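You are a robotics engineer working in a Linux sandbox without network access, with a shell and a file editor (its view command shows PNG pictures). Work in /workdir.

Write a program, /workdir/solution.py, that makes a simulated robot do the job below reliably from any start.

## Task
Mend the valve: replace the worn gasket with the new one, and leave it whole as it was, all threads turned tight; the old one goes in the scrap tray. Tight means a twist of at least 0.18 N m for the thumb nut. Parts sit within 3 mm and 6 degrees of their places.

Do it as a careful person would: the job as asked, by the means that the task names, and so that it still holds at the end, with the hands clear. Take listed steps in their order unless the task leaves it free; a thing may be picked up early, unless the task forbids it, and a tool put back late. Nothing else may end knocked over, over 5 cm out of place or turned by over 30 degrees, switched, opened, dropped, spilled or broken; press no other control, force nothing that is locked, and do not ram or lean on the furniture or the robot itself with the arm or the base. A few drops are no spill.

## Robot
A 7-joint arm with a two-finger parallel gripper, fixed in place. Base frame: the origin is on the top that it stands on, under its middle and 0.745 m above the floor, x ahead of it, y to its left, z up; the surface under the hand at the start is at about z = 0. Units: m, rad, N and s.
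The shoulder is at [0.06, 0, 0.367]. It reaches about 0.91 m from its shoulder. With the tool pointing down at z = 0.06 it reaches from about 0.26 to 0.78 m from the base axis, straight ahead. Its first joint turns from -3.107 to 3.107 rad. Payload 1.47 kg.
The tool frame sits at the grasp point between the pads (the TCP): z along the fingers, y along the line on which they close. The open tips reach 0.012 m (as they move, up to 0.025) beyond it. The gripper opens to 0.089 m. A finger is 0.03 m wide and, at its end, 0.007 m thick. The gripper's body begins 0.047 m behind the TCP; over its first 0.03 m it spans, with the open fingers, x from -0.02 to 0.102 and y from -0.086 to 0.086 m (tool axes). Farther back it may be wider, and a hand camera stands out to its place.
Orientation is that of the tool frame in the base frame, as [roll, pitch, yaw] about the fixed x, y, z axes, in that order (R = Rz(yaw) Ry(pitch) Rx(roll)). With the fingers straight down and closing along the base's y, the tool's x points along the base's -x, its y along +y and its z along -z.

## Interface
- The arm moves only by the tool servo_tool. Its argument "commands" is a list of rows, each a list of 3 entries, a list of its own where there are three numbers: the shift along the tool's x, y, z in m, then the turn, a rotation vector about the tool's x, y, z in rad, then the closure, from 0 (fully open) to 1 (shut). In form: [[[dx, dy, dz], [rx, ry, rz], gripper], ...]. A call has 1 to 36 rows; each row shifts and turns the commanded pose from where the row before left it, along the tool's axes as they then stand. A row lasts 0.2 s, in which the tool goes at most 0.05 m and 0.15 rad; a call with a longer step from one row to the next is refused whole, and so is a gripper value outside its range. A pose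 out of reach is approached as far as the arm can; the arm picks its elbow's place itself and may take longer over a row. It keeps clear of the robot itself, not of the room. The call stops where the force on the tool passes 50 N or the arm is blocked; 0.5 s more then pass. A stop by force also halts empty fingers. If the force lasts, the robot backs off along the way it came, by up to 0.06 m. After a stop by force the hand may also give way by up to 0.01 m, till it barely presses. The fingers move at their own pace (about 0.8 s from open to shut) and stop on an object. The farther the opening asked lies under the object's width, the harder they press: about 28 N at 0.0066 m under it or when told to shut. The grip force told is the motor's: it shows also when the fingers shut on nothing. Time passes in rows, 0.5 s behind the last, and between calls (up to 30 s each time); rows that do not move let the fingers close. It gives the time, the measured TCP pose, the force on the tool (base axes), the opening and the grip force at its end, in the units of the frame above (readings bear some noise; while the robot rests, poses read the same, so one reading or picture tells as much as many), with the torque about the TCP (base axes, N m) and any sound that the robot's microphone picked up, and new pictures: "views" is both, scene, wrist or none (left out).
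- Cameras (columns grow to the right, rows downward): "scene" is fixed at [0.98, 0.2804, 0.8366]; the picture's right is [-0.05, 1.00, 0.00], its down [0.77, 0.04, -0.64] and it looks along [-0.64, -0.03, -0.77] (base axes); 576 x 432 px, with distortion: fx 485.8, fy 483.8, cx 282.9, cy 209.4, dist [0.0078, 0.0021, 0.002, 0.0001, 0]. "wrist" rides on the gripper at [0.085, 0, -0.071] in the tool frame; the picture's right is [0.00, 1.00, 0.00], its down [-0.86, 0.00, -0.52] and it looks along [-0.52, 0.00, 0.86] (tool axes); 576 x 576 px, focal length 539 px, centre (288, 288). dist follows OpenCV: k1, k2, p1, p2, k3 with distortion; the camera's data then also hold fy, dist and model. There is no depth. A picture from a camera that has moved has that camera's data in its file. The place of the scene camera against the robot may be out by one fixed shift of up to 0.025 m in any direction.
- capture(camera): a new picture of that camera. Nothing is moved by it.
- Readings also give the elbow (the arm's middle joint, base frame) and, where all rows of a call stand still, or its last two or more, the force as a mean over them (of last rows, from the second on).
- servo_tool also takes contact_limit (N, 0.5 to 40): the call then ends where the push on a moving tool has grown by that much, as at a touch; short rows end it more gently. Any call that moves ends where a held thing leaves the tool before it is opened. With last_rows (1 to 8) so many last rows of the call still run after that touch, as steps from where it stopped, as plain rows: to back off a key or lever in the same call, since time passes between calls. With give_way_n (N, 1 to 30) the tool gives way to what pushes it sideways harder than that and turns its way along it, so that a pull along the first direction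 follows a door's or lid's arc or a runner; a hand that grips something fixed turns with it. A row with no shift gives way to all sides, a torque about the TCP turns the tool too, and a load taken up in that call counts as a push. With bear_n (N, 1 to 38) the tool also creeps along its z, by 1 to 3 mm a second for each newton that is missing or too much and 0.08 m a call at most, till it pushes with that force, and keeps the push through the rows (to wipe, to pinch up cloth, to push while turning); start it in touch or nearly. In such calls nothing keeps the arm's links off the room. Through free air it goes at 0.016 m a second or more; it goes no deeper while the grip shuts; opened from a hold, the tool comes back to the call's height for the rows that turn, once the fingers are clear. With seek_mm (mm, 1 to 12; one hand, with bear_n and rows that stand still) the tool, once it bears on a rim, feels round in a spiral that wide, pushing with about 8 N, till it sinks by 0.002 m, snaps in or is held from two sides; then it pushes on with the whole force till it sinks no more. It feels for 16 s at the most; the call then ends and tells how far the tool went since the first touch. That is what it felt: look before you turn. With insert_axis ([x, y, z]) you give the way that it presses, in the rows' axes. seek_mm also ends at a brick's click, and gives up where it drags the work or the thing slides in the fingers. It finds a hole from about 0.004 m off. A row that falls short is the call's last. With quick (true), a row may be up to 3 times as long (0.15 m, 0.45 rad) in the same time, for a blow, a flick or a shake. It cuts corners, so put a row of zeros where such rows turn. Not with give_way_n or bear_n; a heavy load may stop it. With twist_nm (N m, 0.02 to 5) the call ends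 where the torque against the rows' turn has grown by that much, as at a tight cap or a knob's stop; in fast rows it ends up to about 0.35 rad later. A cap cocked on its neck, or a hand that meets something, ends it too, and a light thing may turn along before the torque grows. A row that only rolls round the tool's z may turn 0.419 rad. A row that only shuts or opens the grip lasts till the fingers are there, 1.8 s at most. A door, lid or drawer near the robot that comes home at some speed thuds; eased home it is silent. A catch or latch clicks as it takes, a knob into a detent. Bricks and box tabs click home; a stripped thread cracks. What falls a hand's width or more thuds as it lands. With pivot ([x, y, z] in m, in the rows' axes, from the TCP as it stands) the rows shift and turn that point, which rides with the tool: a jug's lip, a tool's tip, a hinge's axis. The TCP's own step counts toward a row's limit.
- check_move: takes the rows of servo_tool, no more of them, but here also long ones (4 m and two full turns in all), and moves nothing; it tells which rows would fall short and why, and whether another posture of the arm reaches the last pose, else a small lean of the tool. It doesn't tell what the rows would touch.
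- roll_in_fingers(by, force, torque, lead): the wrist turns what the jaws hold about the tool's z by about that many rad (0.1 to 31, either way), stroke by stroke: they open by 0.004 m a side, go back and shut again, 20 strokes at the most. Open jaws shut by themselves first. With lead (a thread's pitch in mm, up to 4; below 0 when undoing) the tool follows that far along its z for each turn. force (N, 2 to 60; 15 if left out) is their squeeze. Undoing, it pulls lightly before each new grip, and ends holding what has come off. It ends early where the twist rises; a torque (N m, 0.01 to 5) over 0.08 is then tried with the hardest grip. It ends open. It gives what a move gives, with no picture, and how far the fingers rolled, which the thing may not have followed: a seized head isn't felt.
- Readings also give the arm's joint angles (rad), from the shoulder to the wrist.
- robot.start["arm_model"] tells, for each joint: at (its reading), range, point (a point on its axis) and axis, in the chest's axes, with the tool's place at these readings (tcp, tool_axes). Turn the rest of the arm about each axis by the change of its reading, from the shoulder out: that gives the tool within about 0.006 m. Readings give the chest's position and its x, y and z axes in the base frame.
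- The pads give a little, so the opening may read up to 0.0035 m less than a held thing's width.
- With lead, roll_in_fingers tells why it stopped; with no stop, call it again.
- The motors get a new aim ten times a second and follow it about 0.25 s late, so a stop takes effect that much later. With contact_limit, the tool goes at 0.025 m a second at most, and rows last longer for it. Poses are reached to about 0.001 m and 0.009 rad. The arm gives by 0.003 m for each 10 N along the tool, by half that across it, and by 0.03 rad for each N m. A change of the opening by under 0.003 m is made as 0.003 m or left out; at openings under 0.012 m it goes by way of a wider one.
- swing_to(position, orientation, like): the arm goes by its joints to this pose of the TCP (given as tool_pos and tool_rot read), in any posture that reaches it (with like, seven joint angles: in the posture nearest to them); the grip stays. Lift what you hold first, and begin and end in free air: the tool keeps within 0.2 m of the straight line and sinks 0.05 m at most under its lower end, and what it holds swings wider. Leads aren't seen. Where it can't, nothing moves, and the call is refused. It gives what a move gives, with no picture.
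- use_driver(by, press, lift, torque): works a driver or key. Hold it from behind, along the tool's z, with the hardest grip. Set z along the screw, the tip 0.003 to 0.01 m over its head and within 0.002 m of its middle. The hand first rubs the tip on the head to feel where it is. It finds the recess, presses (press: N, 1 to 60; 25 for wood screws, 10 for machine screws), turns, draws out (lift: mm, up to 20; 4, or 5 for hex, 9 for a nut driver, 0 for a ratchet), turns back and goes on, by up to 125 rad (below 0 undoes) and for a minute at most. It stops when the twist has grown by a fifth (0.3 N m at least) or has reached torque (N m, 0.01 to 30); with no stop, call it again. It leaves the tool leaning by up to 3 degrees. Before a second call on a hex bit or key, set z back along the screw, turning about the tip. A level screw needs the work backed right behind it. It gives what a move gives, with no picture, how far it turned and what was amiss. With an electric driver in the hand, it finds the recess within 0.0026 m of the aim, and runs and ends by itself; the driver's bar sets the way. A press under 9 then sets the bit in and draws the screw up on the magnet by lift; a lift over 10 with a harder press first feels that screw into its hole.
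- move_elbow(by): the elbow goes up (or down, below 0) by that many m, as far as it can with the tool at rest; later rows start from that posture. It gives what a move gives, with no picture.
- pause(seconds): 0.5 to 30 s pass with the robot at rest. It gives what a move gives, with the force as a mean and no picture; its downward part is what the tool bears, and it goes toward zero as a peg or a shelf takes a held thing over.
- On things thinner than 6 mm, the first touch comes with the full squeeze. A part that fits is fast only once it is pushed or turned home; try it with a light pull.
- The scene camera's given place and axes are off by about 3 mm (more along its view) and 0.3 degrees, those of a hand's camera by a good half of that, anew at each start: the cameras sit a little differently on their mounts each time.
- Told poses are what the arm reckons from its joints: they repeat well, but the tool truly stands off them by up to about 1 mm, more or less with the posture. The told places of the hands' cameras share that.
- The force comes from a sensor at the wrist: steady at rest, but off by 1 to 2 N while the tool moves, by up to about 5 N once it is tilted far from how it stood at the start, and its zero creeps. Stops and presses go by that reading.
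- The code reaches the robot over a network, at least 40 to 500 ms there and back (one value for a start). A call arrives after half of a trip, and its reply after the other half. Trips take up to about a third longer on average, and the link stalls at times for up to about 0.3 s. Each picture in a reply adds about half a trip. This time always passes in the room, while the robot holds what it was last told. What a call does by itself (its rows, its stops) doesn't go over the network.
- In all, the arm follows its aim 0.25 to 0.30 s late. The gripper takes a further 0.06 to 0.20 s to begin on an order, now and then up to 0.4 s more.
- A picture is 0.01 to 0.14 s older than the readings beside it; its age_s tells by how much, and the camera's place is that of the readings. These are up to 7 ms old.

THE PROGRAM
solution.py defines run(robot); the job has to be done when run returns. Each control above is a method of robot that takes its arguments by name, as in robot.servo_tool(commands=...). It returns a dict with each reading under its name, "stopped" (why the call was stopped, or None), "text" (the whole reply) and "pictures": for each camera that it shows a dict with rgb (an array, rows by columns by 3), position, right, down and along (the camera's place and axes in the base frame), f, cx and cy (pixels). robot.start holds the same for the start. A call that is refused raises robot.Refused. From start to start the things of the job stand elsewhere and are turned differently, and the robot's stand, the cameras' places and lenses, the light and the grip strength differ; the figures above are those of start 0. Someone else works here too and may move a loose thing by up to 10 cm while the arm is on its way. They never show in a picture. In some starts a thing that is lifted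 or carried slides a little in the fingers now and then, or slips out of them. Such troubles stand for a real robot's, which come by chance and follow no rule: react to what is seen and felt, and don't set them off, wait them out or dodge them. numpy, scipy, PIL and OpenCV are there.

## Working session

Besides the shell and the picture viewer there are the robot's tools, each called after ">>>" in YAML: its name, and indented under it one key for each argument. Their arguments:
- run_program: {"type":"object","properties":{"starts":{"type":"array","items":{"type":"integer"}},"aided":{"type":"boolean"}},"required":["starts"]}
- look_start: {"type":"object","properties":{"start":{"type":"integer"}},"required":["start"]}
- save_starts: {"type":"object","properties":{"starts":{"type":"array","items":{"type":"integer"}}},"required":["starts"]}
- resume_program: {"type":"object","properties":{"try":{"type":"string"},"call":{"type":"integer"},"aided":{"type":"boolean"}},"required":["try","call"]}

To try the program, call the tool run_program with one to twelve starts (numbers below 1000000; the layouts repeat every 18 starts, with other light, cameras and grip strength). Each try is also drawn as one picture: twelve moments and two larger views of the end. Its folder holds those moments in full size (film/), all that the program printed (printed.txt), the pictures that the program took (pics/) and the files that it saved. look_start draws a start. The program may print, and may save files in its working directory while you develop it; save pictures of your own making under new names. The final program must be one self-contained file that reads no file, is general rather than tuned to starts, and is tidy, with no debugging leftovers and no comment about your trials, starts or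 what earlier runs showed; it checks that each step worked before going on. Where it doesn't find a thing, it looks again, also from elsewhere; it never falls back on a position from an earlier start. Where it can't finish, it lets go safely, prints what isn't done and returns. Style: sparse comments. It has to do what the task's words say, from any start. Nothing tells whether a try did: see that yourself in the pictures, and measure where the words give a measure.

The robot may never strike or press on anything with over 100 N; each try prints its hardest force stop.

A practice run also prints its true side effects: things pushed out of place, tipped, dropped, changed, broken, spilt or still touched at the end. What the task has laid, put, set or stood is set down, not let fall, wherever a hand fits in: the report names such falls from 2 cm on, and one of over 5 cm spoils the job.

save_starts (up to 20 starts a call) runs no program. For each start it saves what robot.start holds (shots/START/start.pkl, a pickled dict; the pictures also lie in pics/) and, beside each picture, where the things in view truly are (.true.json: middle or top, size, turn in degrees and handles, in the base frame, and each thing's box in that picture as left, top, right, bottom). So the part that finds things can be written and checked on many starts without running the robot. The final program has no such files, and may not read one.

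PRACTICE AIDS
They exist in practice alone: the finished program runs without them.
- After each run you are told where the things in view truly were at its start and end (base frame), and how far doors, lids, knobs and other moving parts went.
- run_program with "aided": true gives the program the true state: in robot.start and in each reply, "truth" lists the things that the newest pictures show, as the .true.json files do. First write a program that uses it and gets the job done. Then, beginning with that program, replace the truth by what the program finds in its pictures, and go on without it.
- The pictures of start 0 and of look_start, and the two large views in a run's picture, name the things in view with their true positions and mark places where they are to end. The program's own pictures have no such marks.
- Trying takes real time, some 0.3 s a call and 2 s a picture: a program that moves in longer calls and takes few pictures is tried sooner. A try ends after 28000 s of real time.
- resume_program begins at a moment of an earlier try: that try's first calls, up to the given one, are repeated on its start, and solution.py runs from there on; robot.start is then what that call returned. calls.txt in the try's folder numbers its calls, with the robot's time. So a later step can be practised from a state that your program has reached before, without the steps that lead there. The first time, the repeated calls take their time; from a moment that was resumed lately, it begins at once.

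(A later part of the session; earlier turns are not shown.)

View /workdir/pics/ends_072.png

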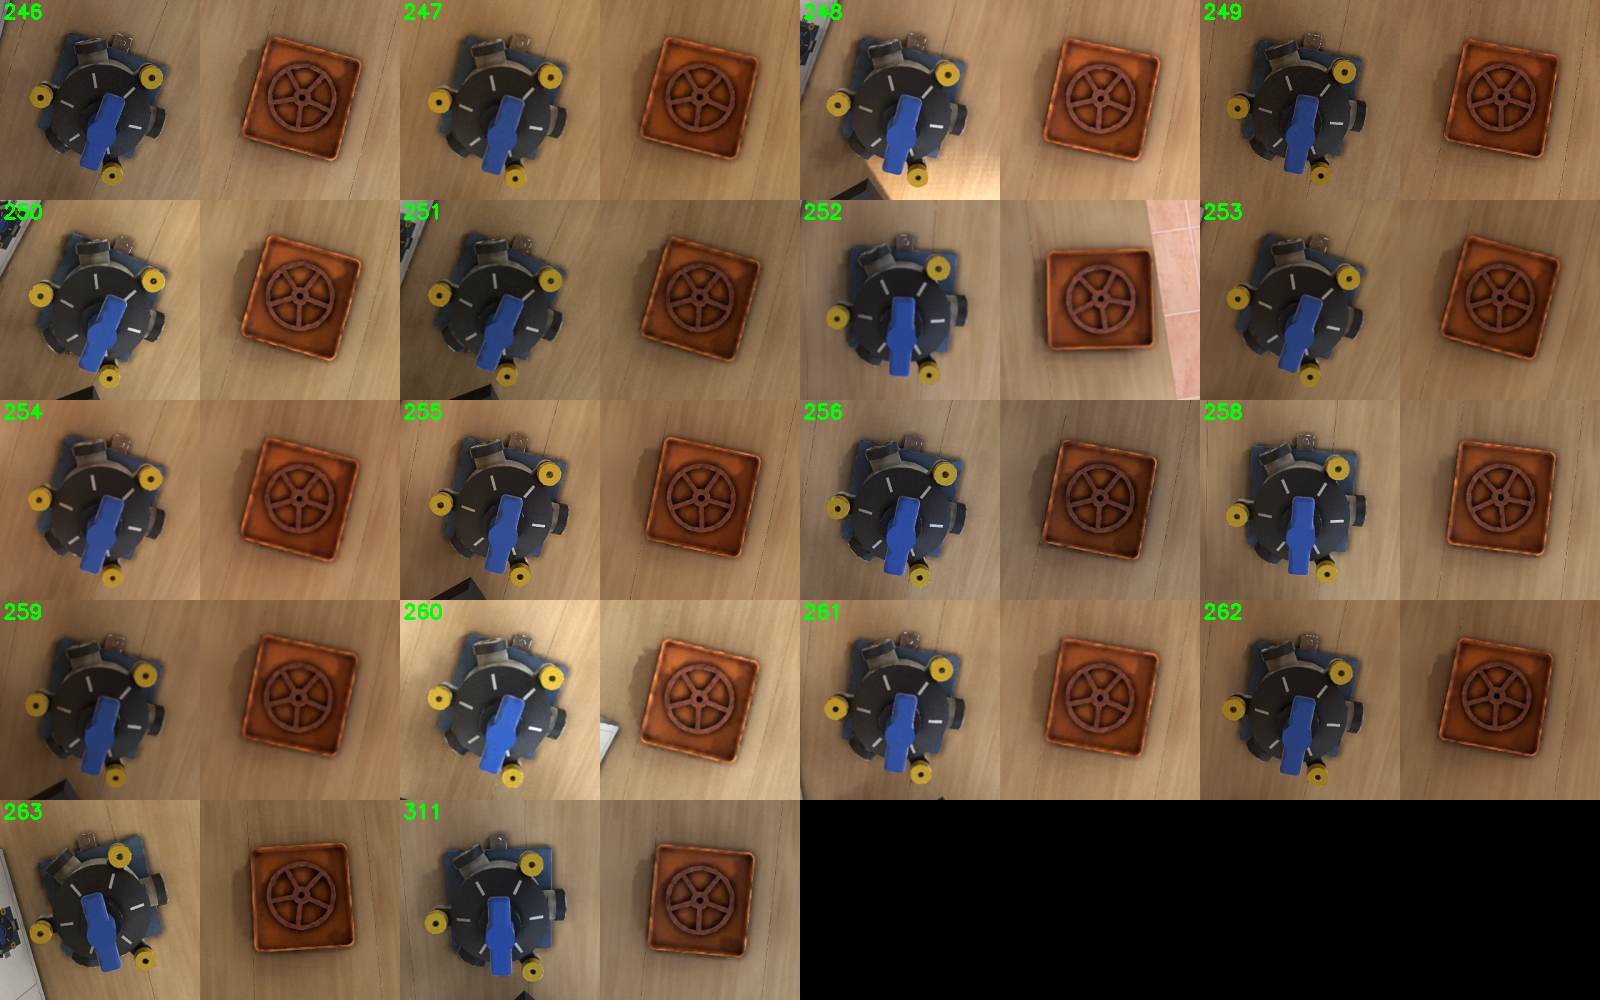

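View /workdir/pics/all_250.png

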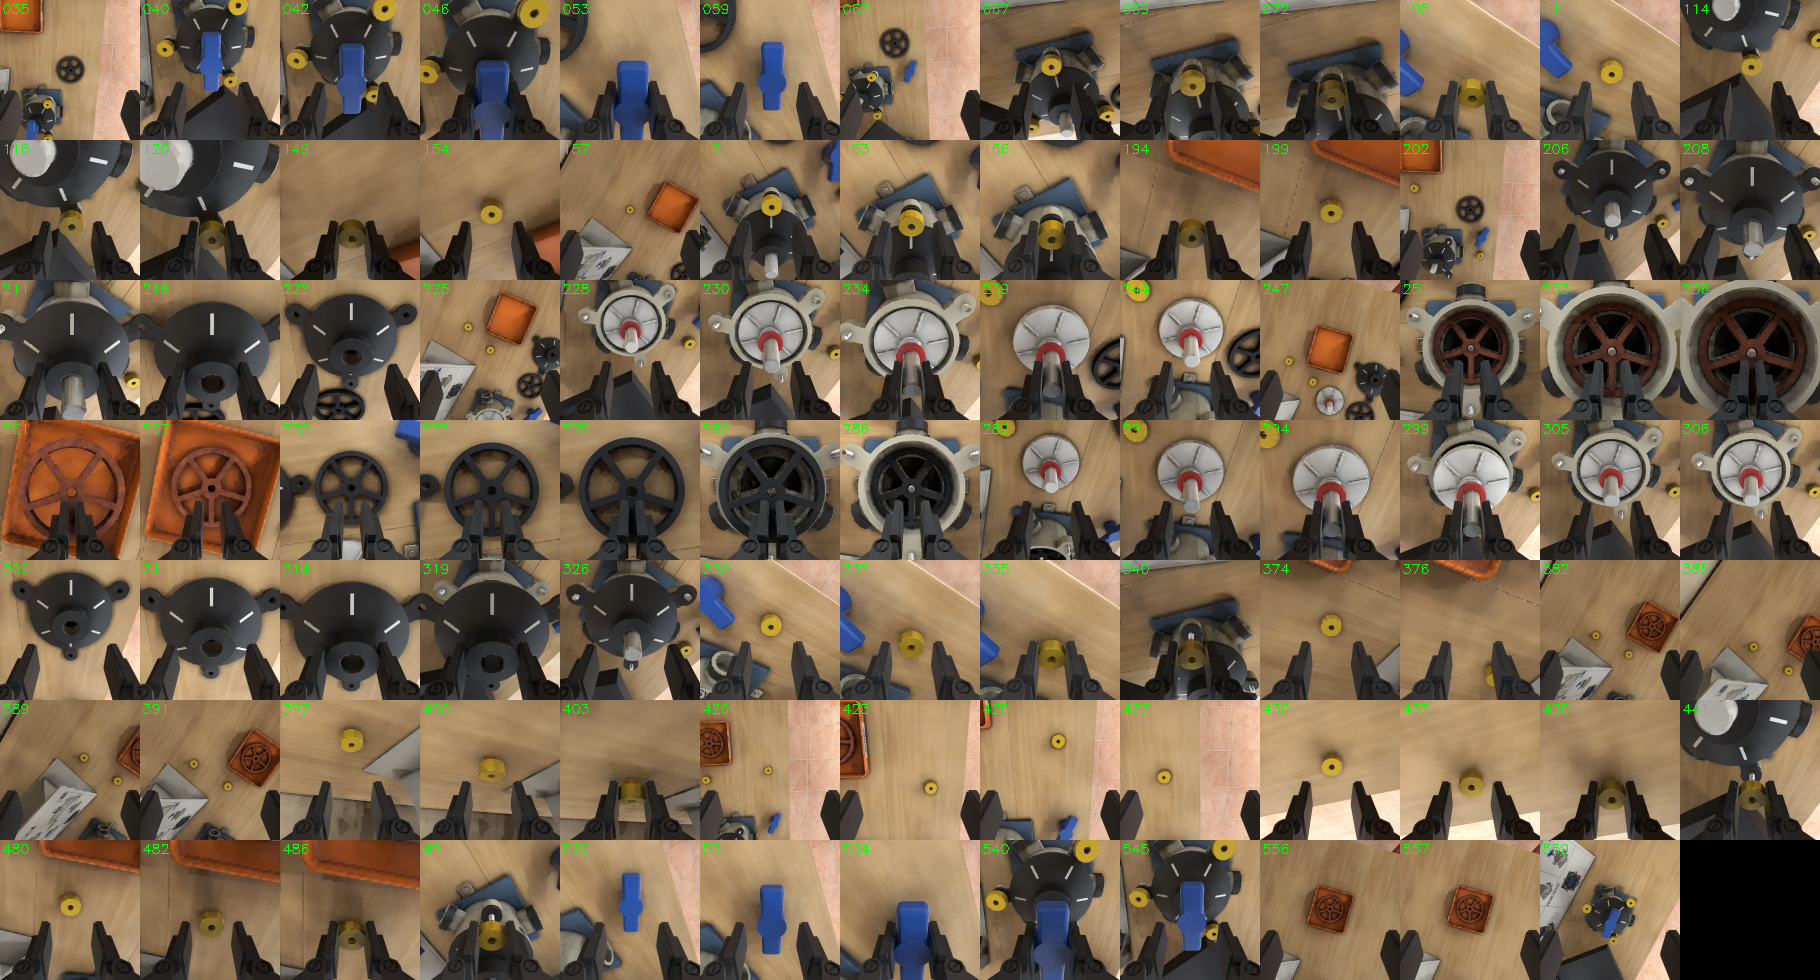

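View /workdir/pics/all_260.png

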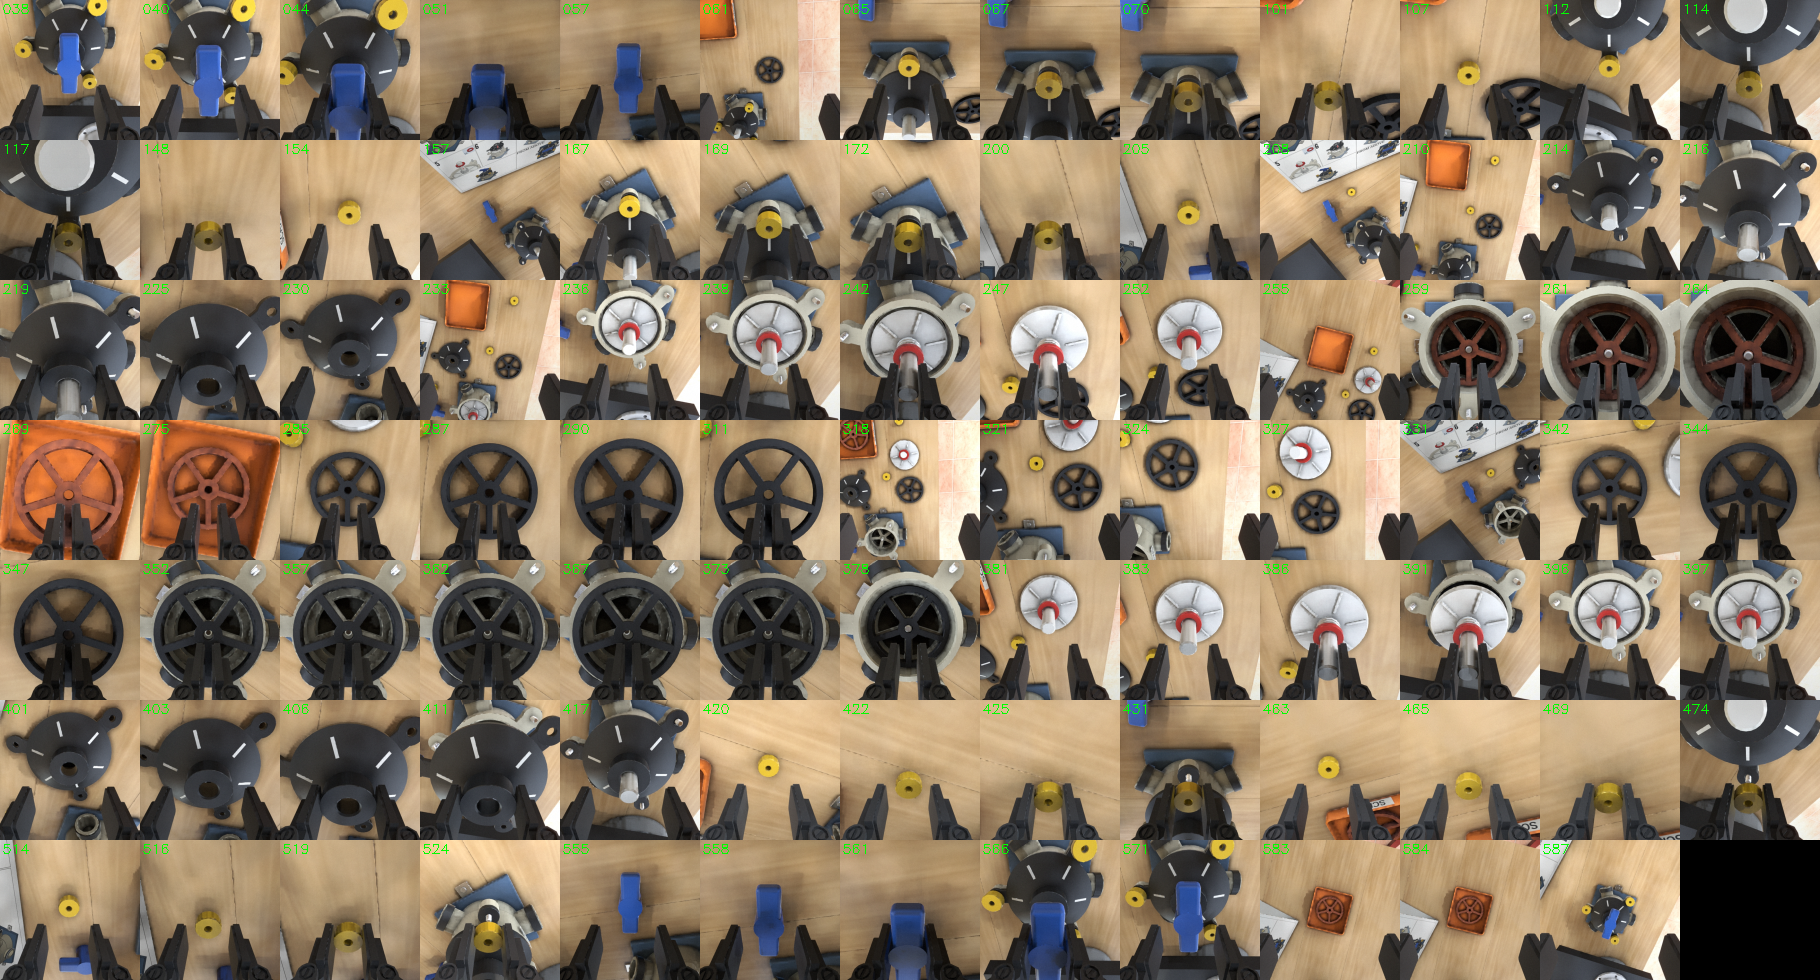

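View /workdir/pics/all_263.png

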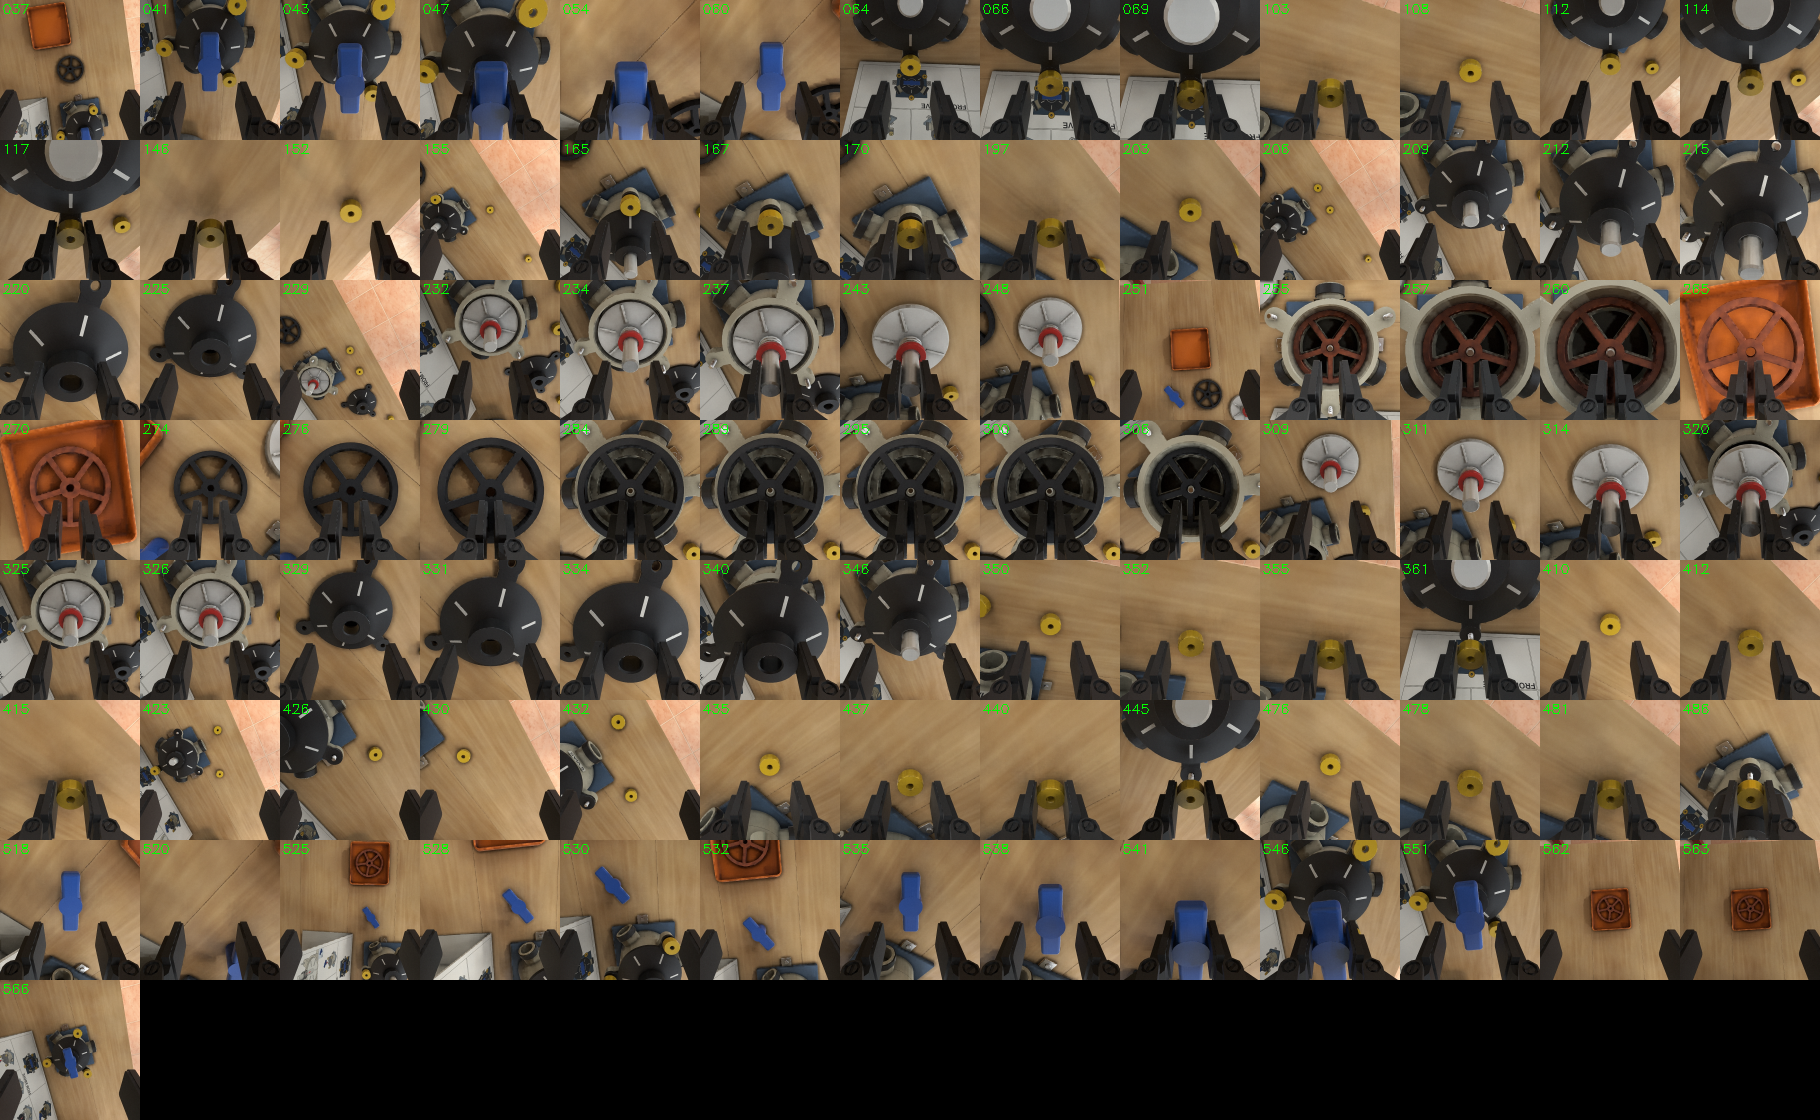

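```bash
cd /workdir && python - <<'EOF'
import glob, os, cv2, numpy as np
def tiles(d):
    fs = sorted(glob.glob(f'runs/{d}/pics/*_wrist.png'))[10:]
    ims = []
    for f in fs:
        im = cv2.resize(cv2.imread(f), (112, 112), interpolation=cv2.INTER_AREA)
        cv2.putText(im, os.path.basename(f)[:3], (2, 11), 0, 0.4, (0, 255, 0), 1); ims.append(im)
    ims += [np.zeros_like(ims[0])] * (-len(ims) % 17)
    head = np.zeros((22, 112 * 17, 3), np.uint8); cv2.putText(head, d, (2, 17), 0, 0.6, (255, 255, 255), 2)
    return np.vstack([head] + [np.hstack(ims[i:i + 17]) for i in range(0, len(ims), 17)])
cv2.imwrite('pics/all_a.png', np.vstack([tiles('071_start253'), tiles('071_start255')]))
cv2.imwrite('pics/all_b.png', np.vstack([tiles('072_start262'), tiles('072_start258'), tiles('071_start254')]))
EOF
```

```text
(no output)
```

View /workdir/pics/all_a.png

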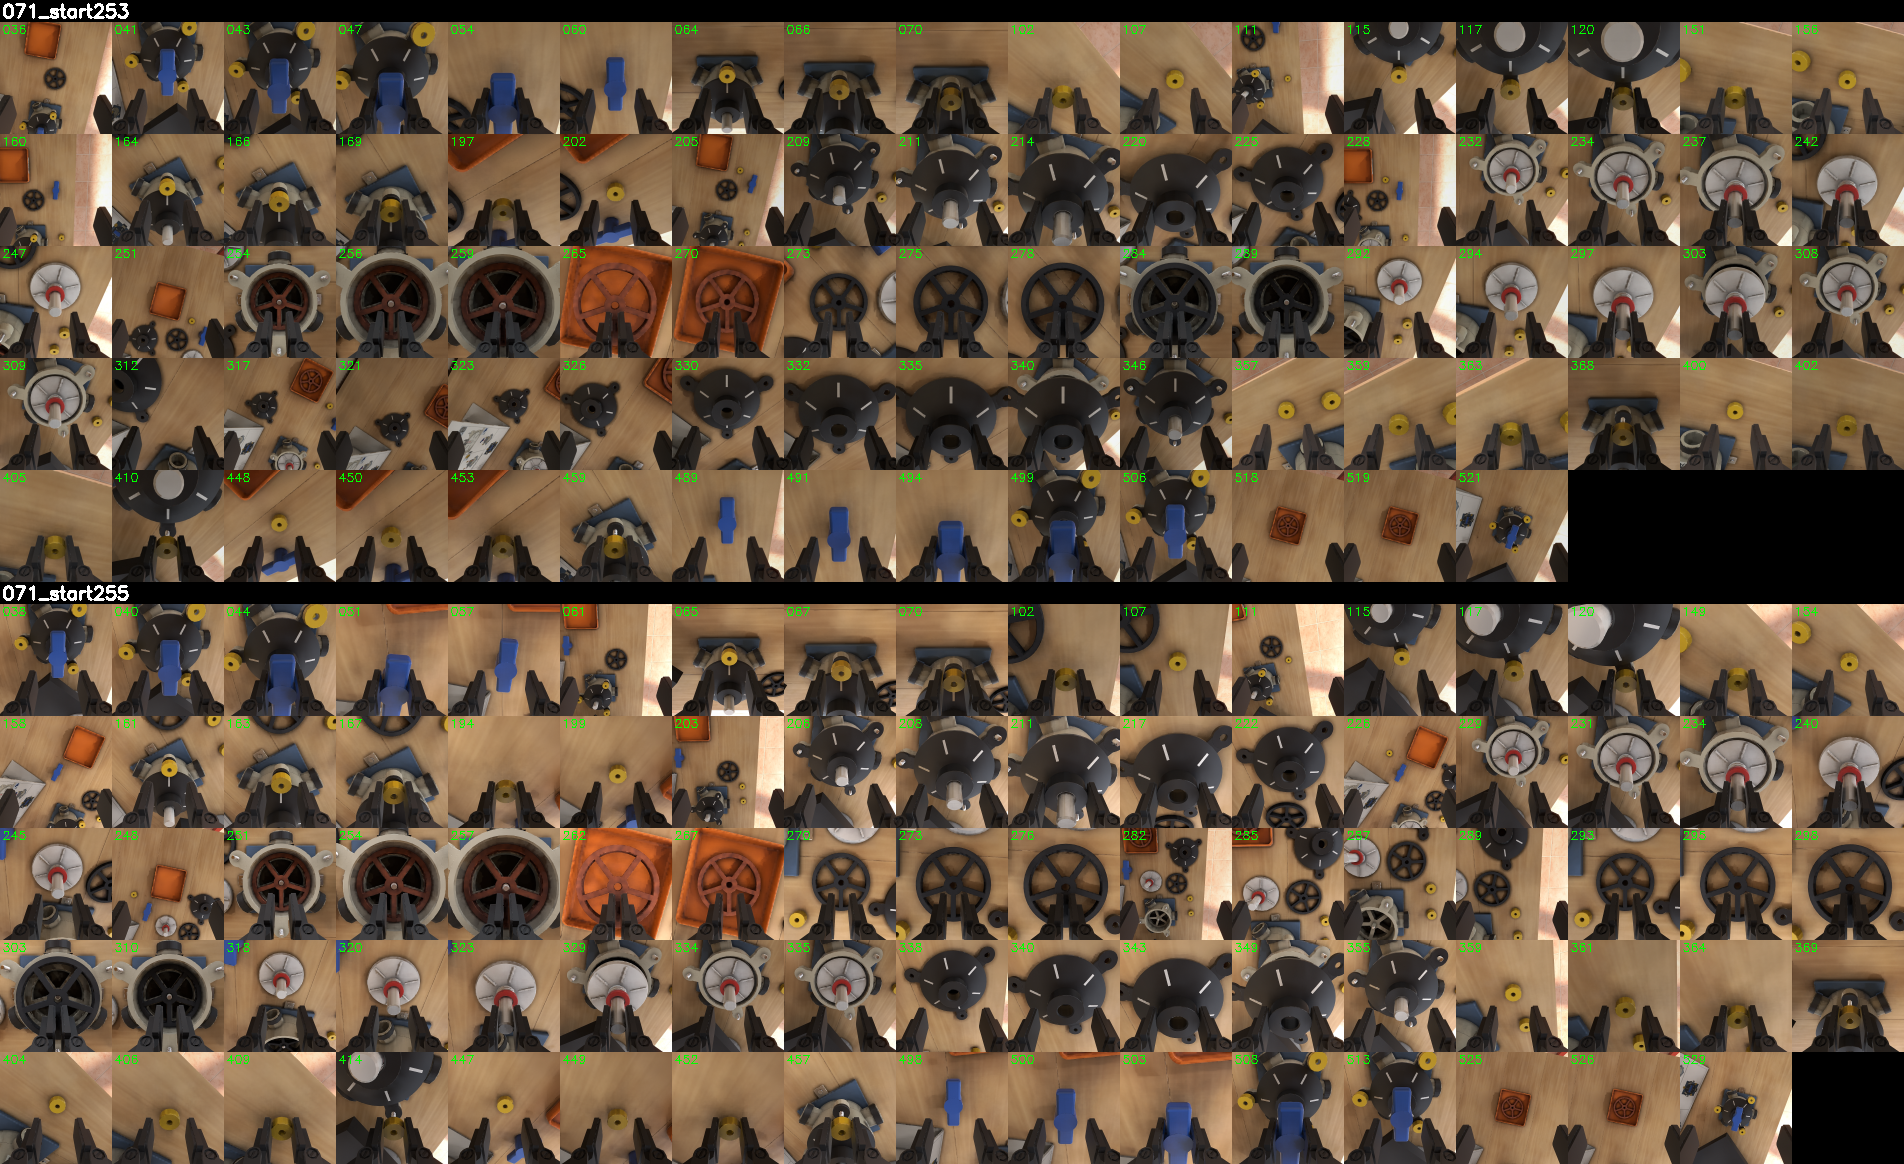

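View /workdir/pics/all_b.png

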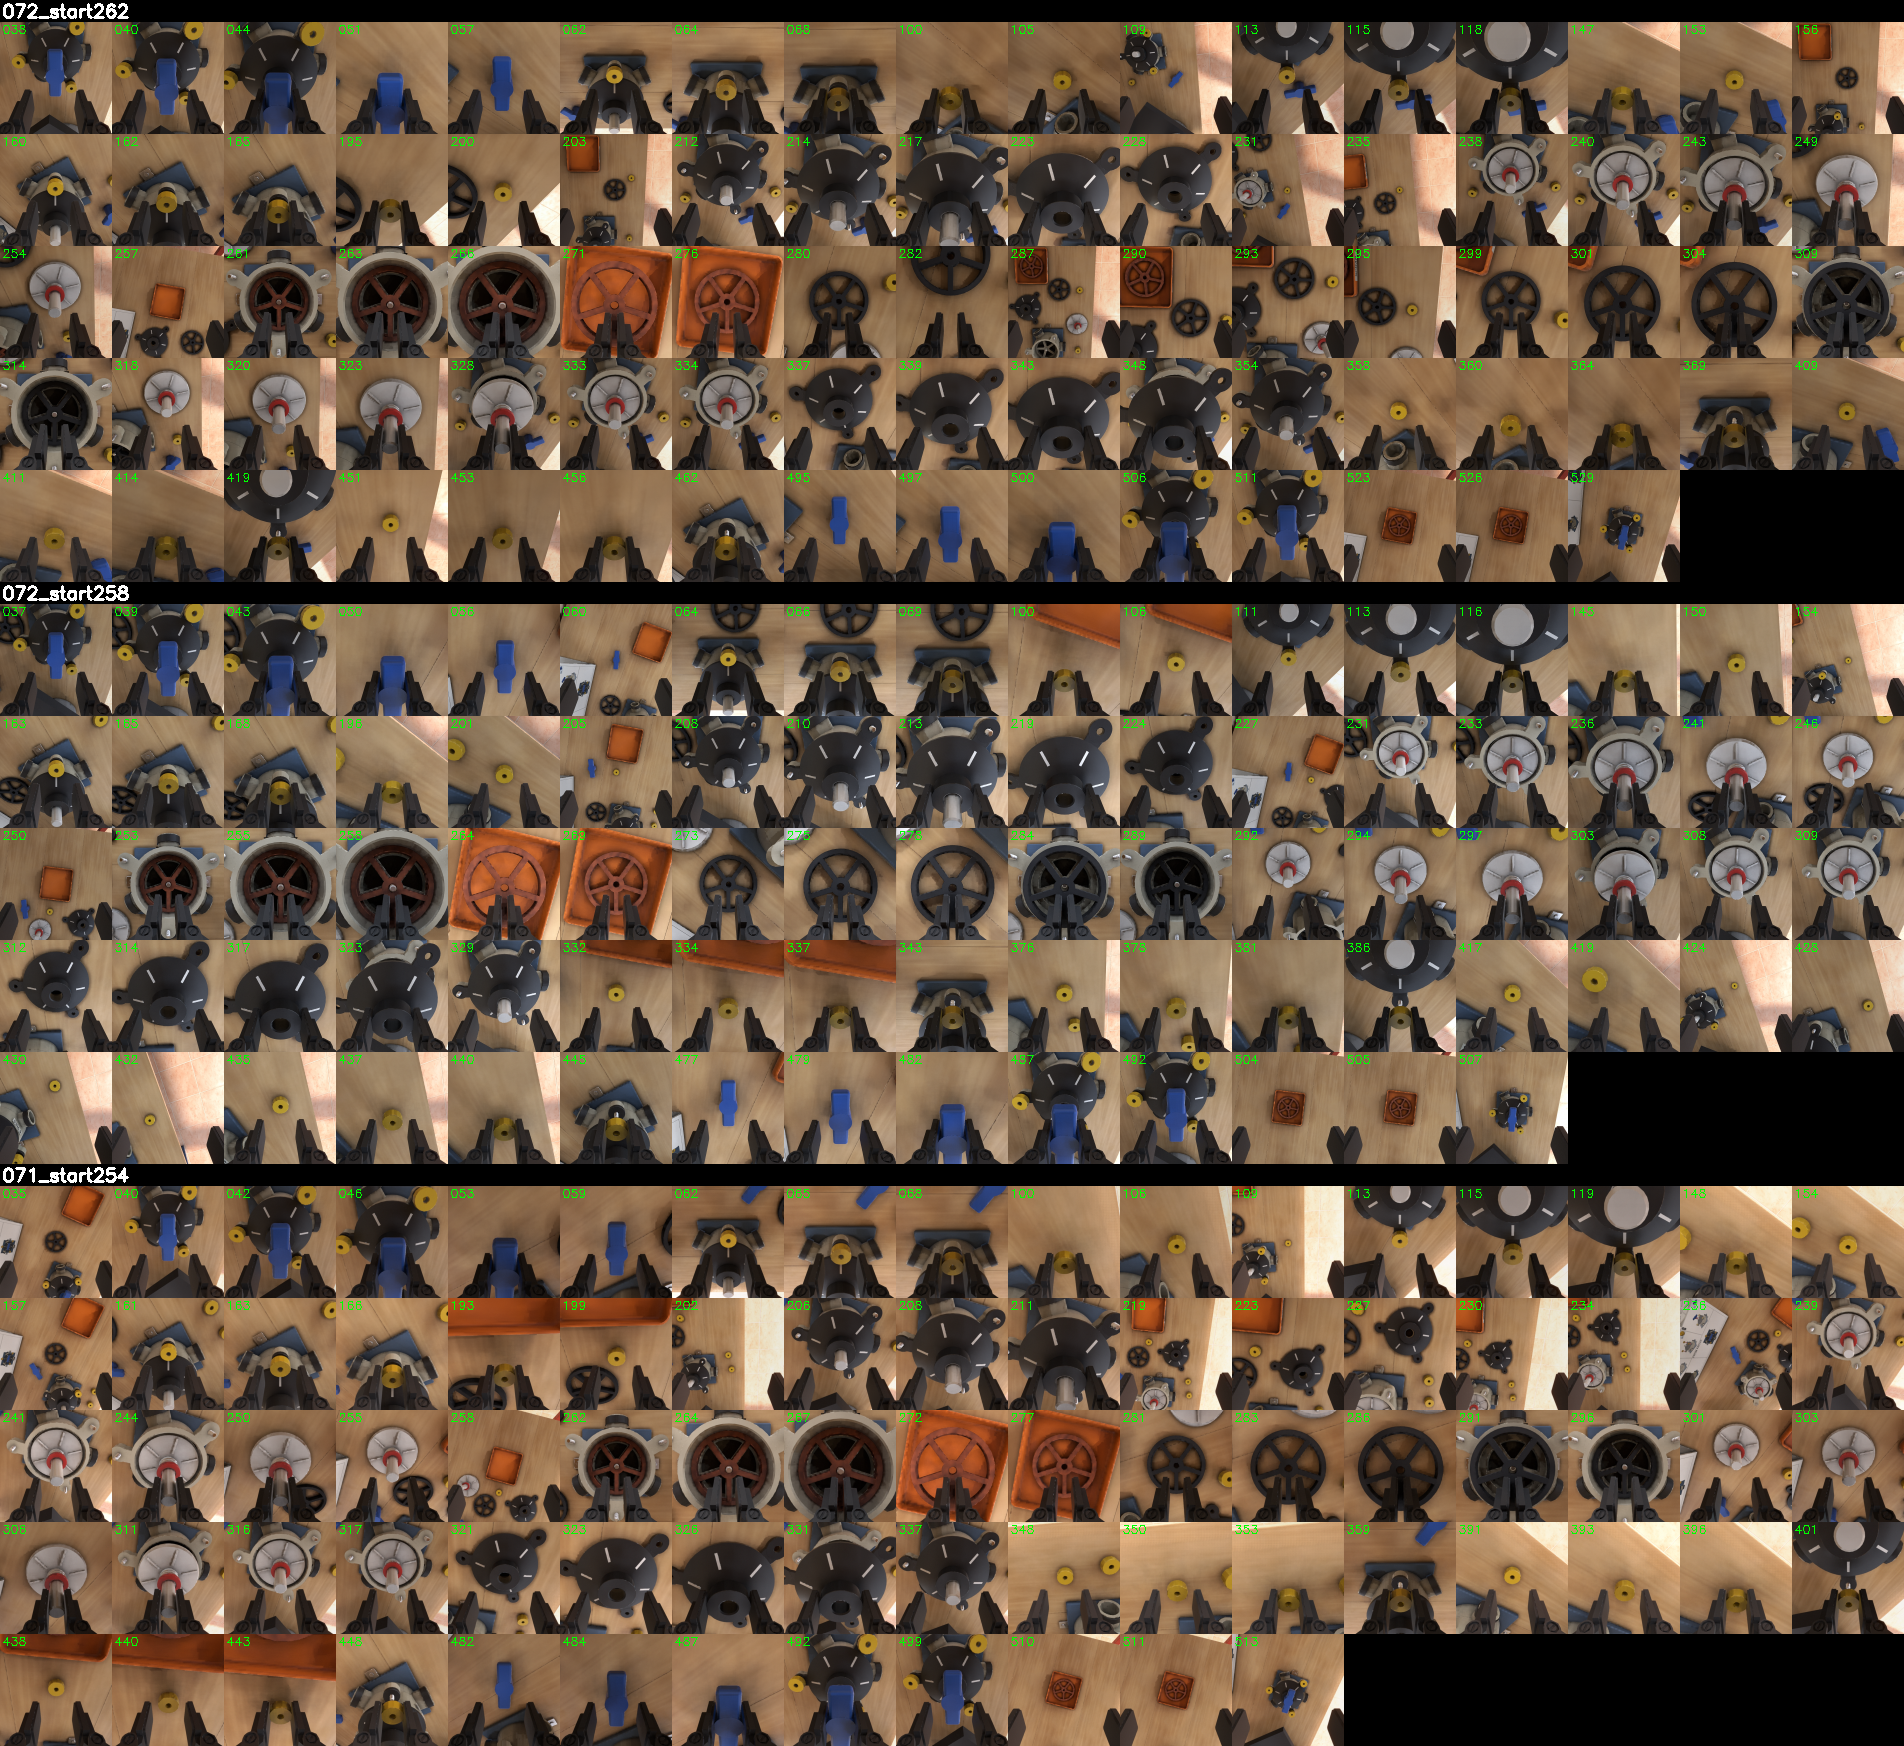

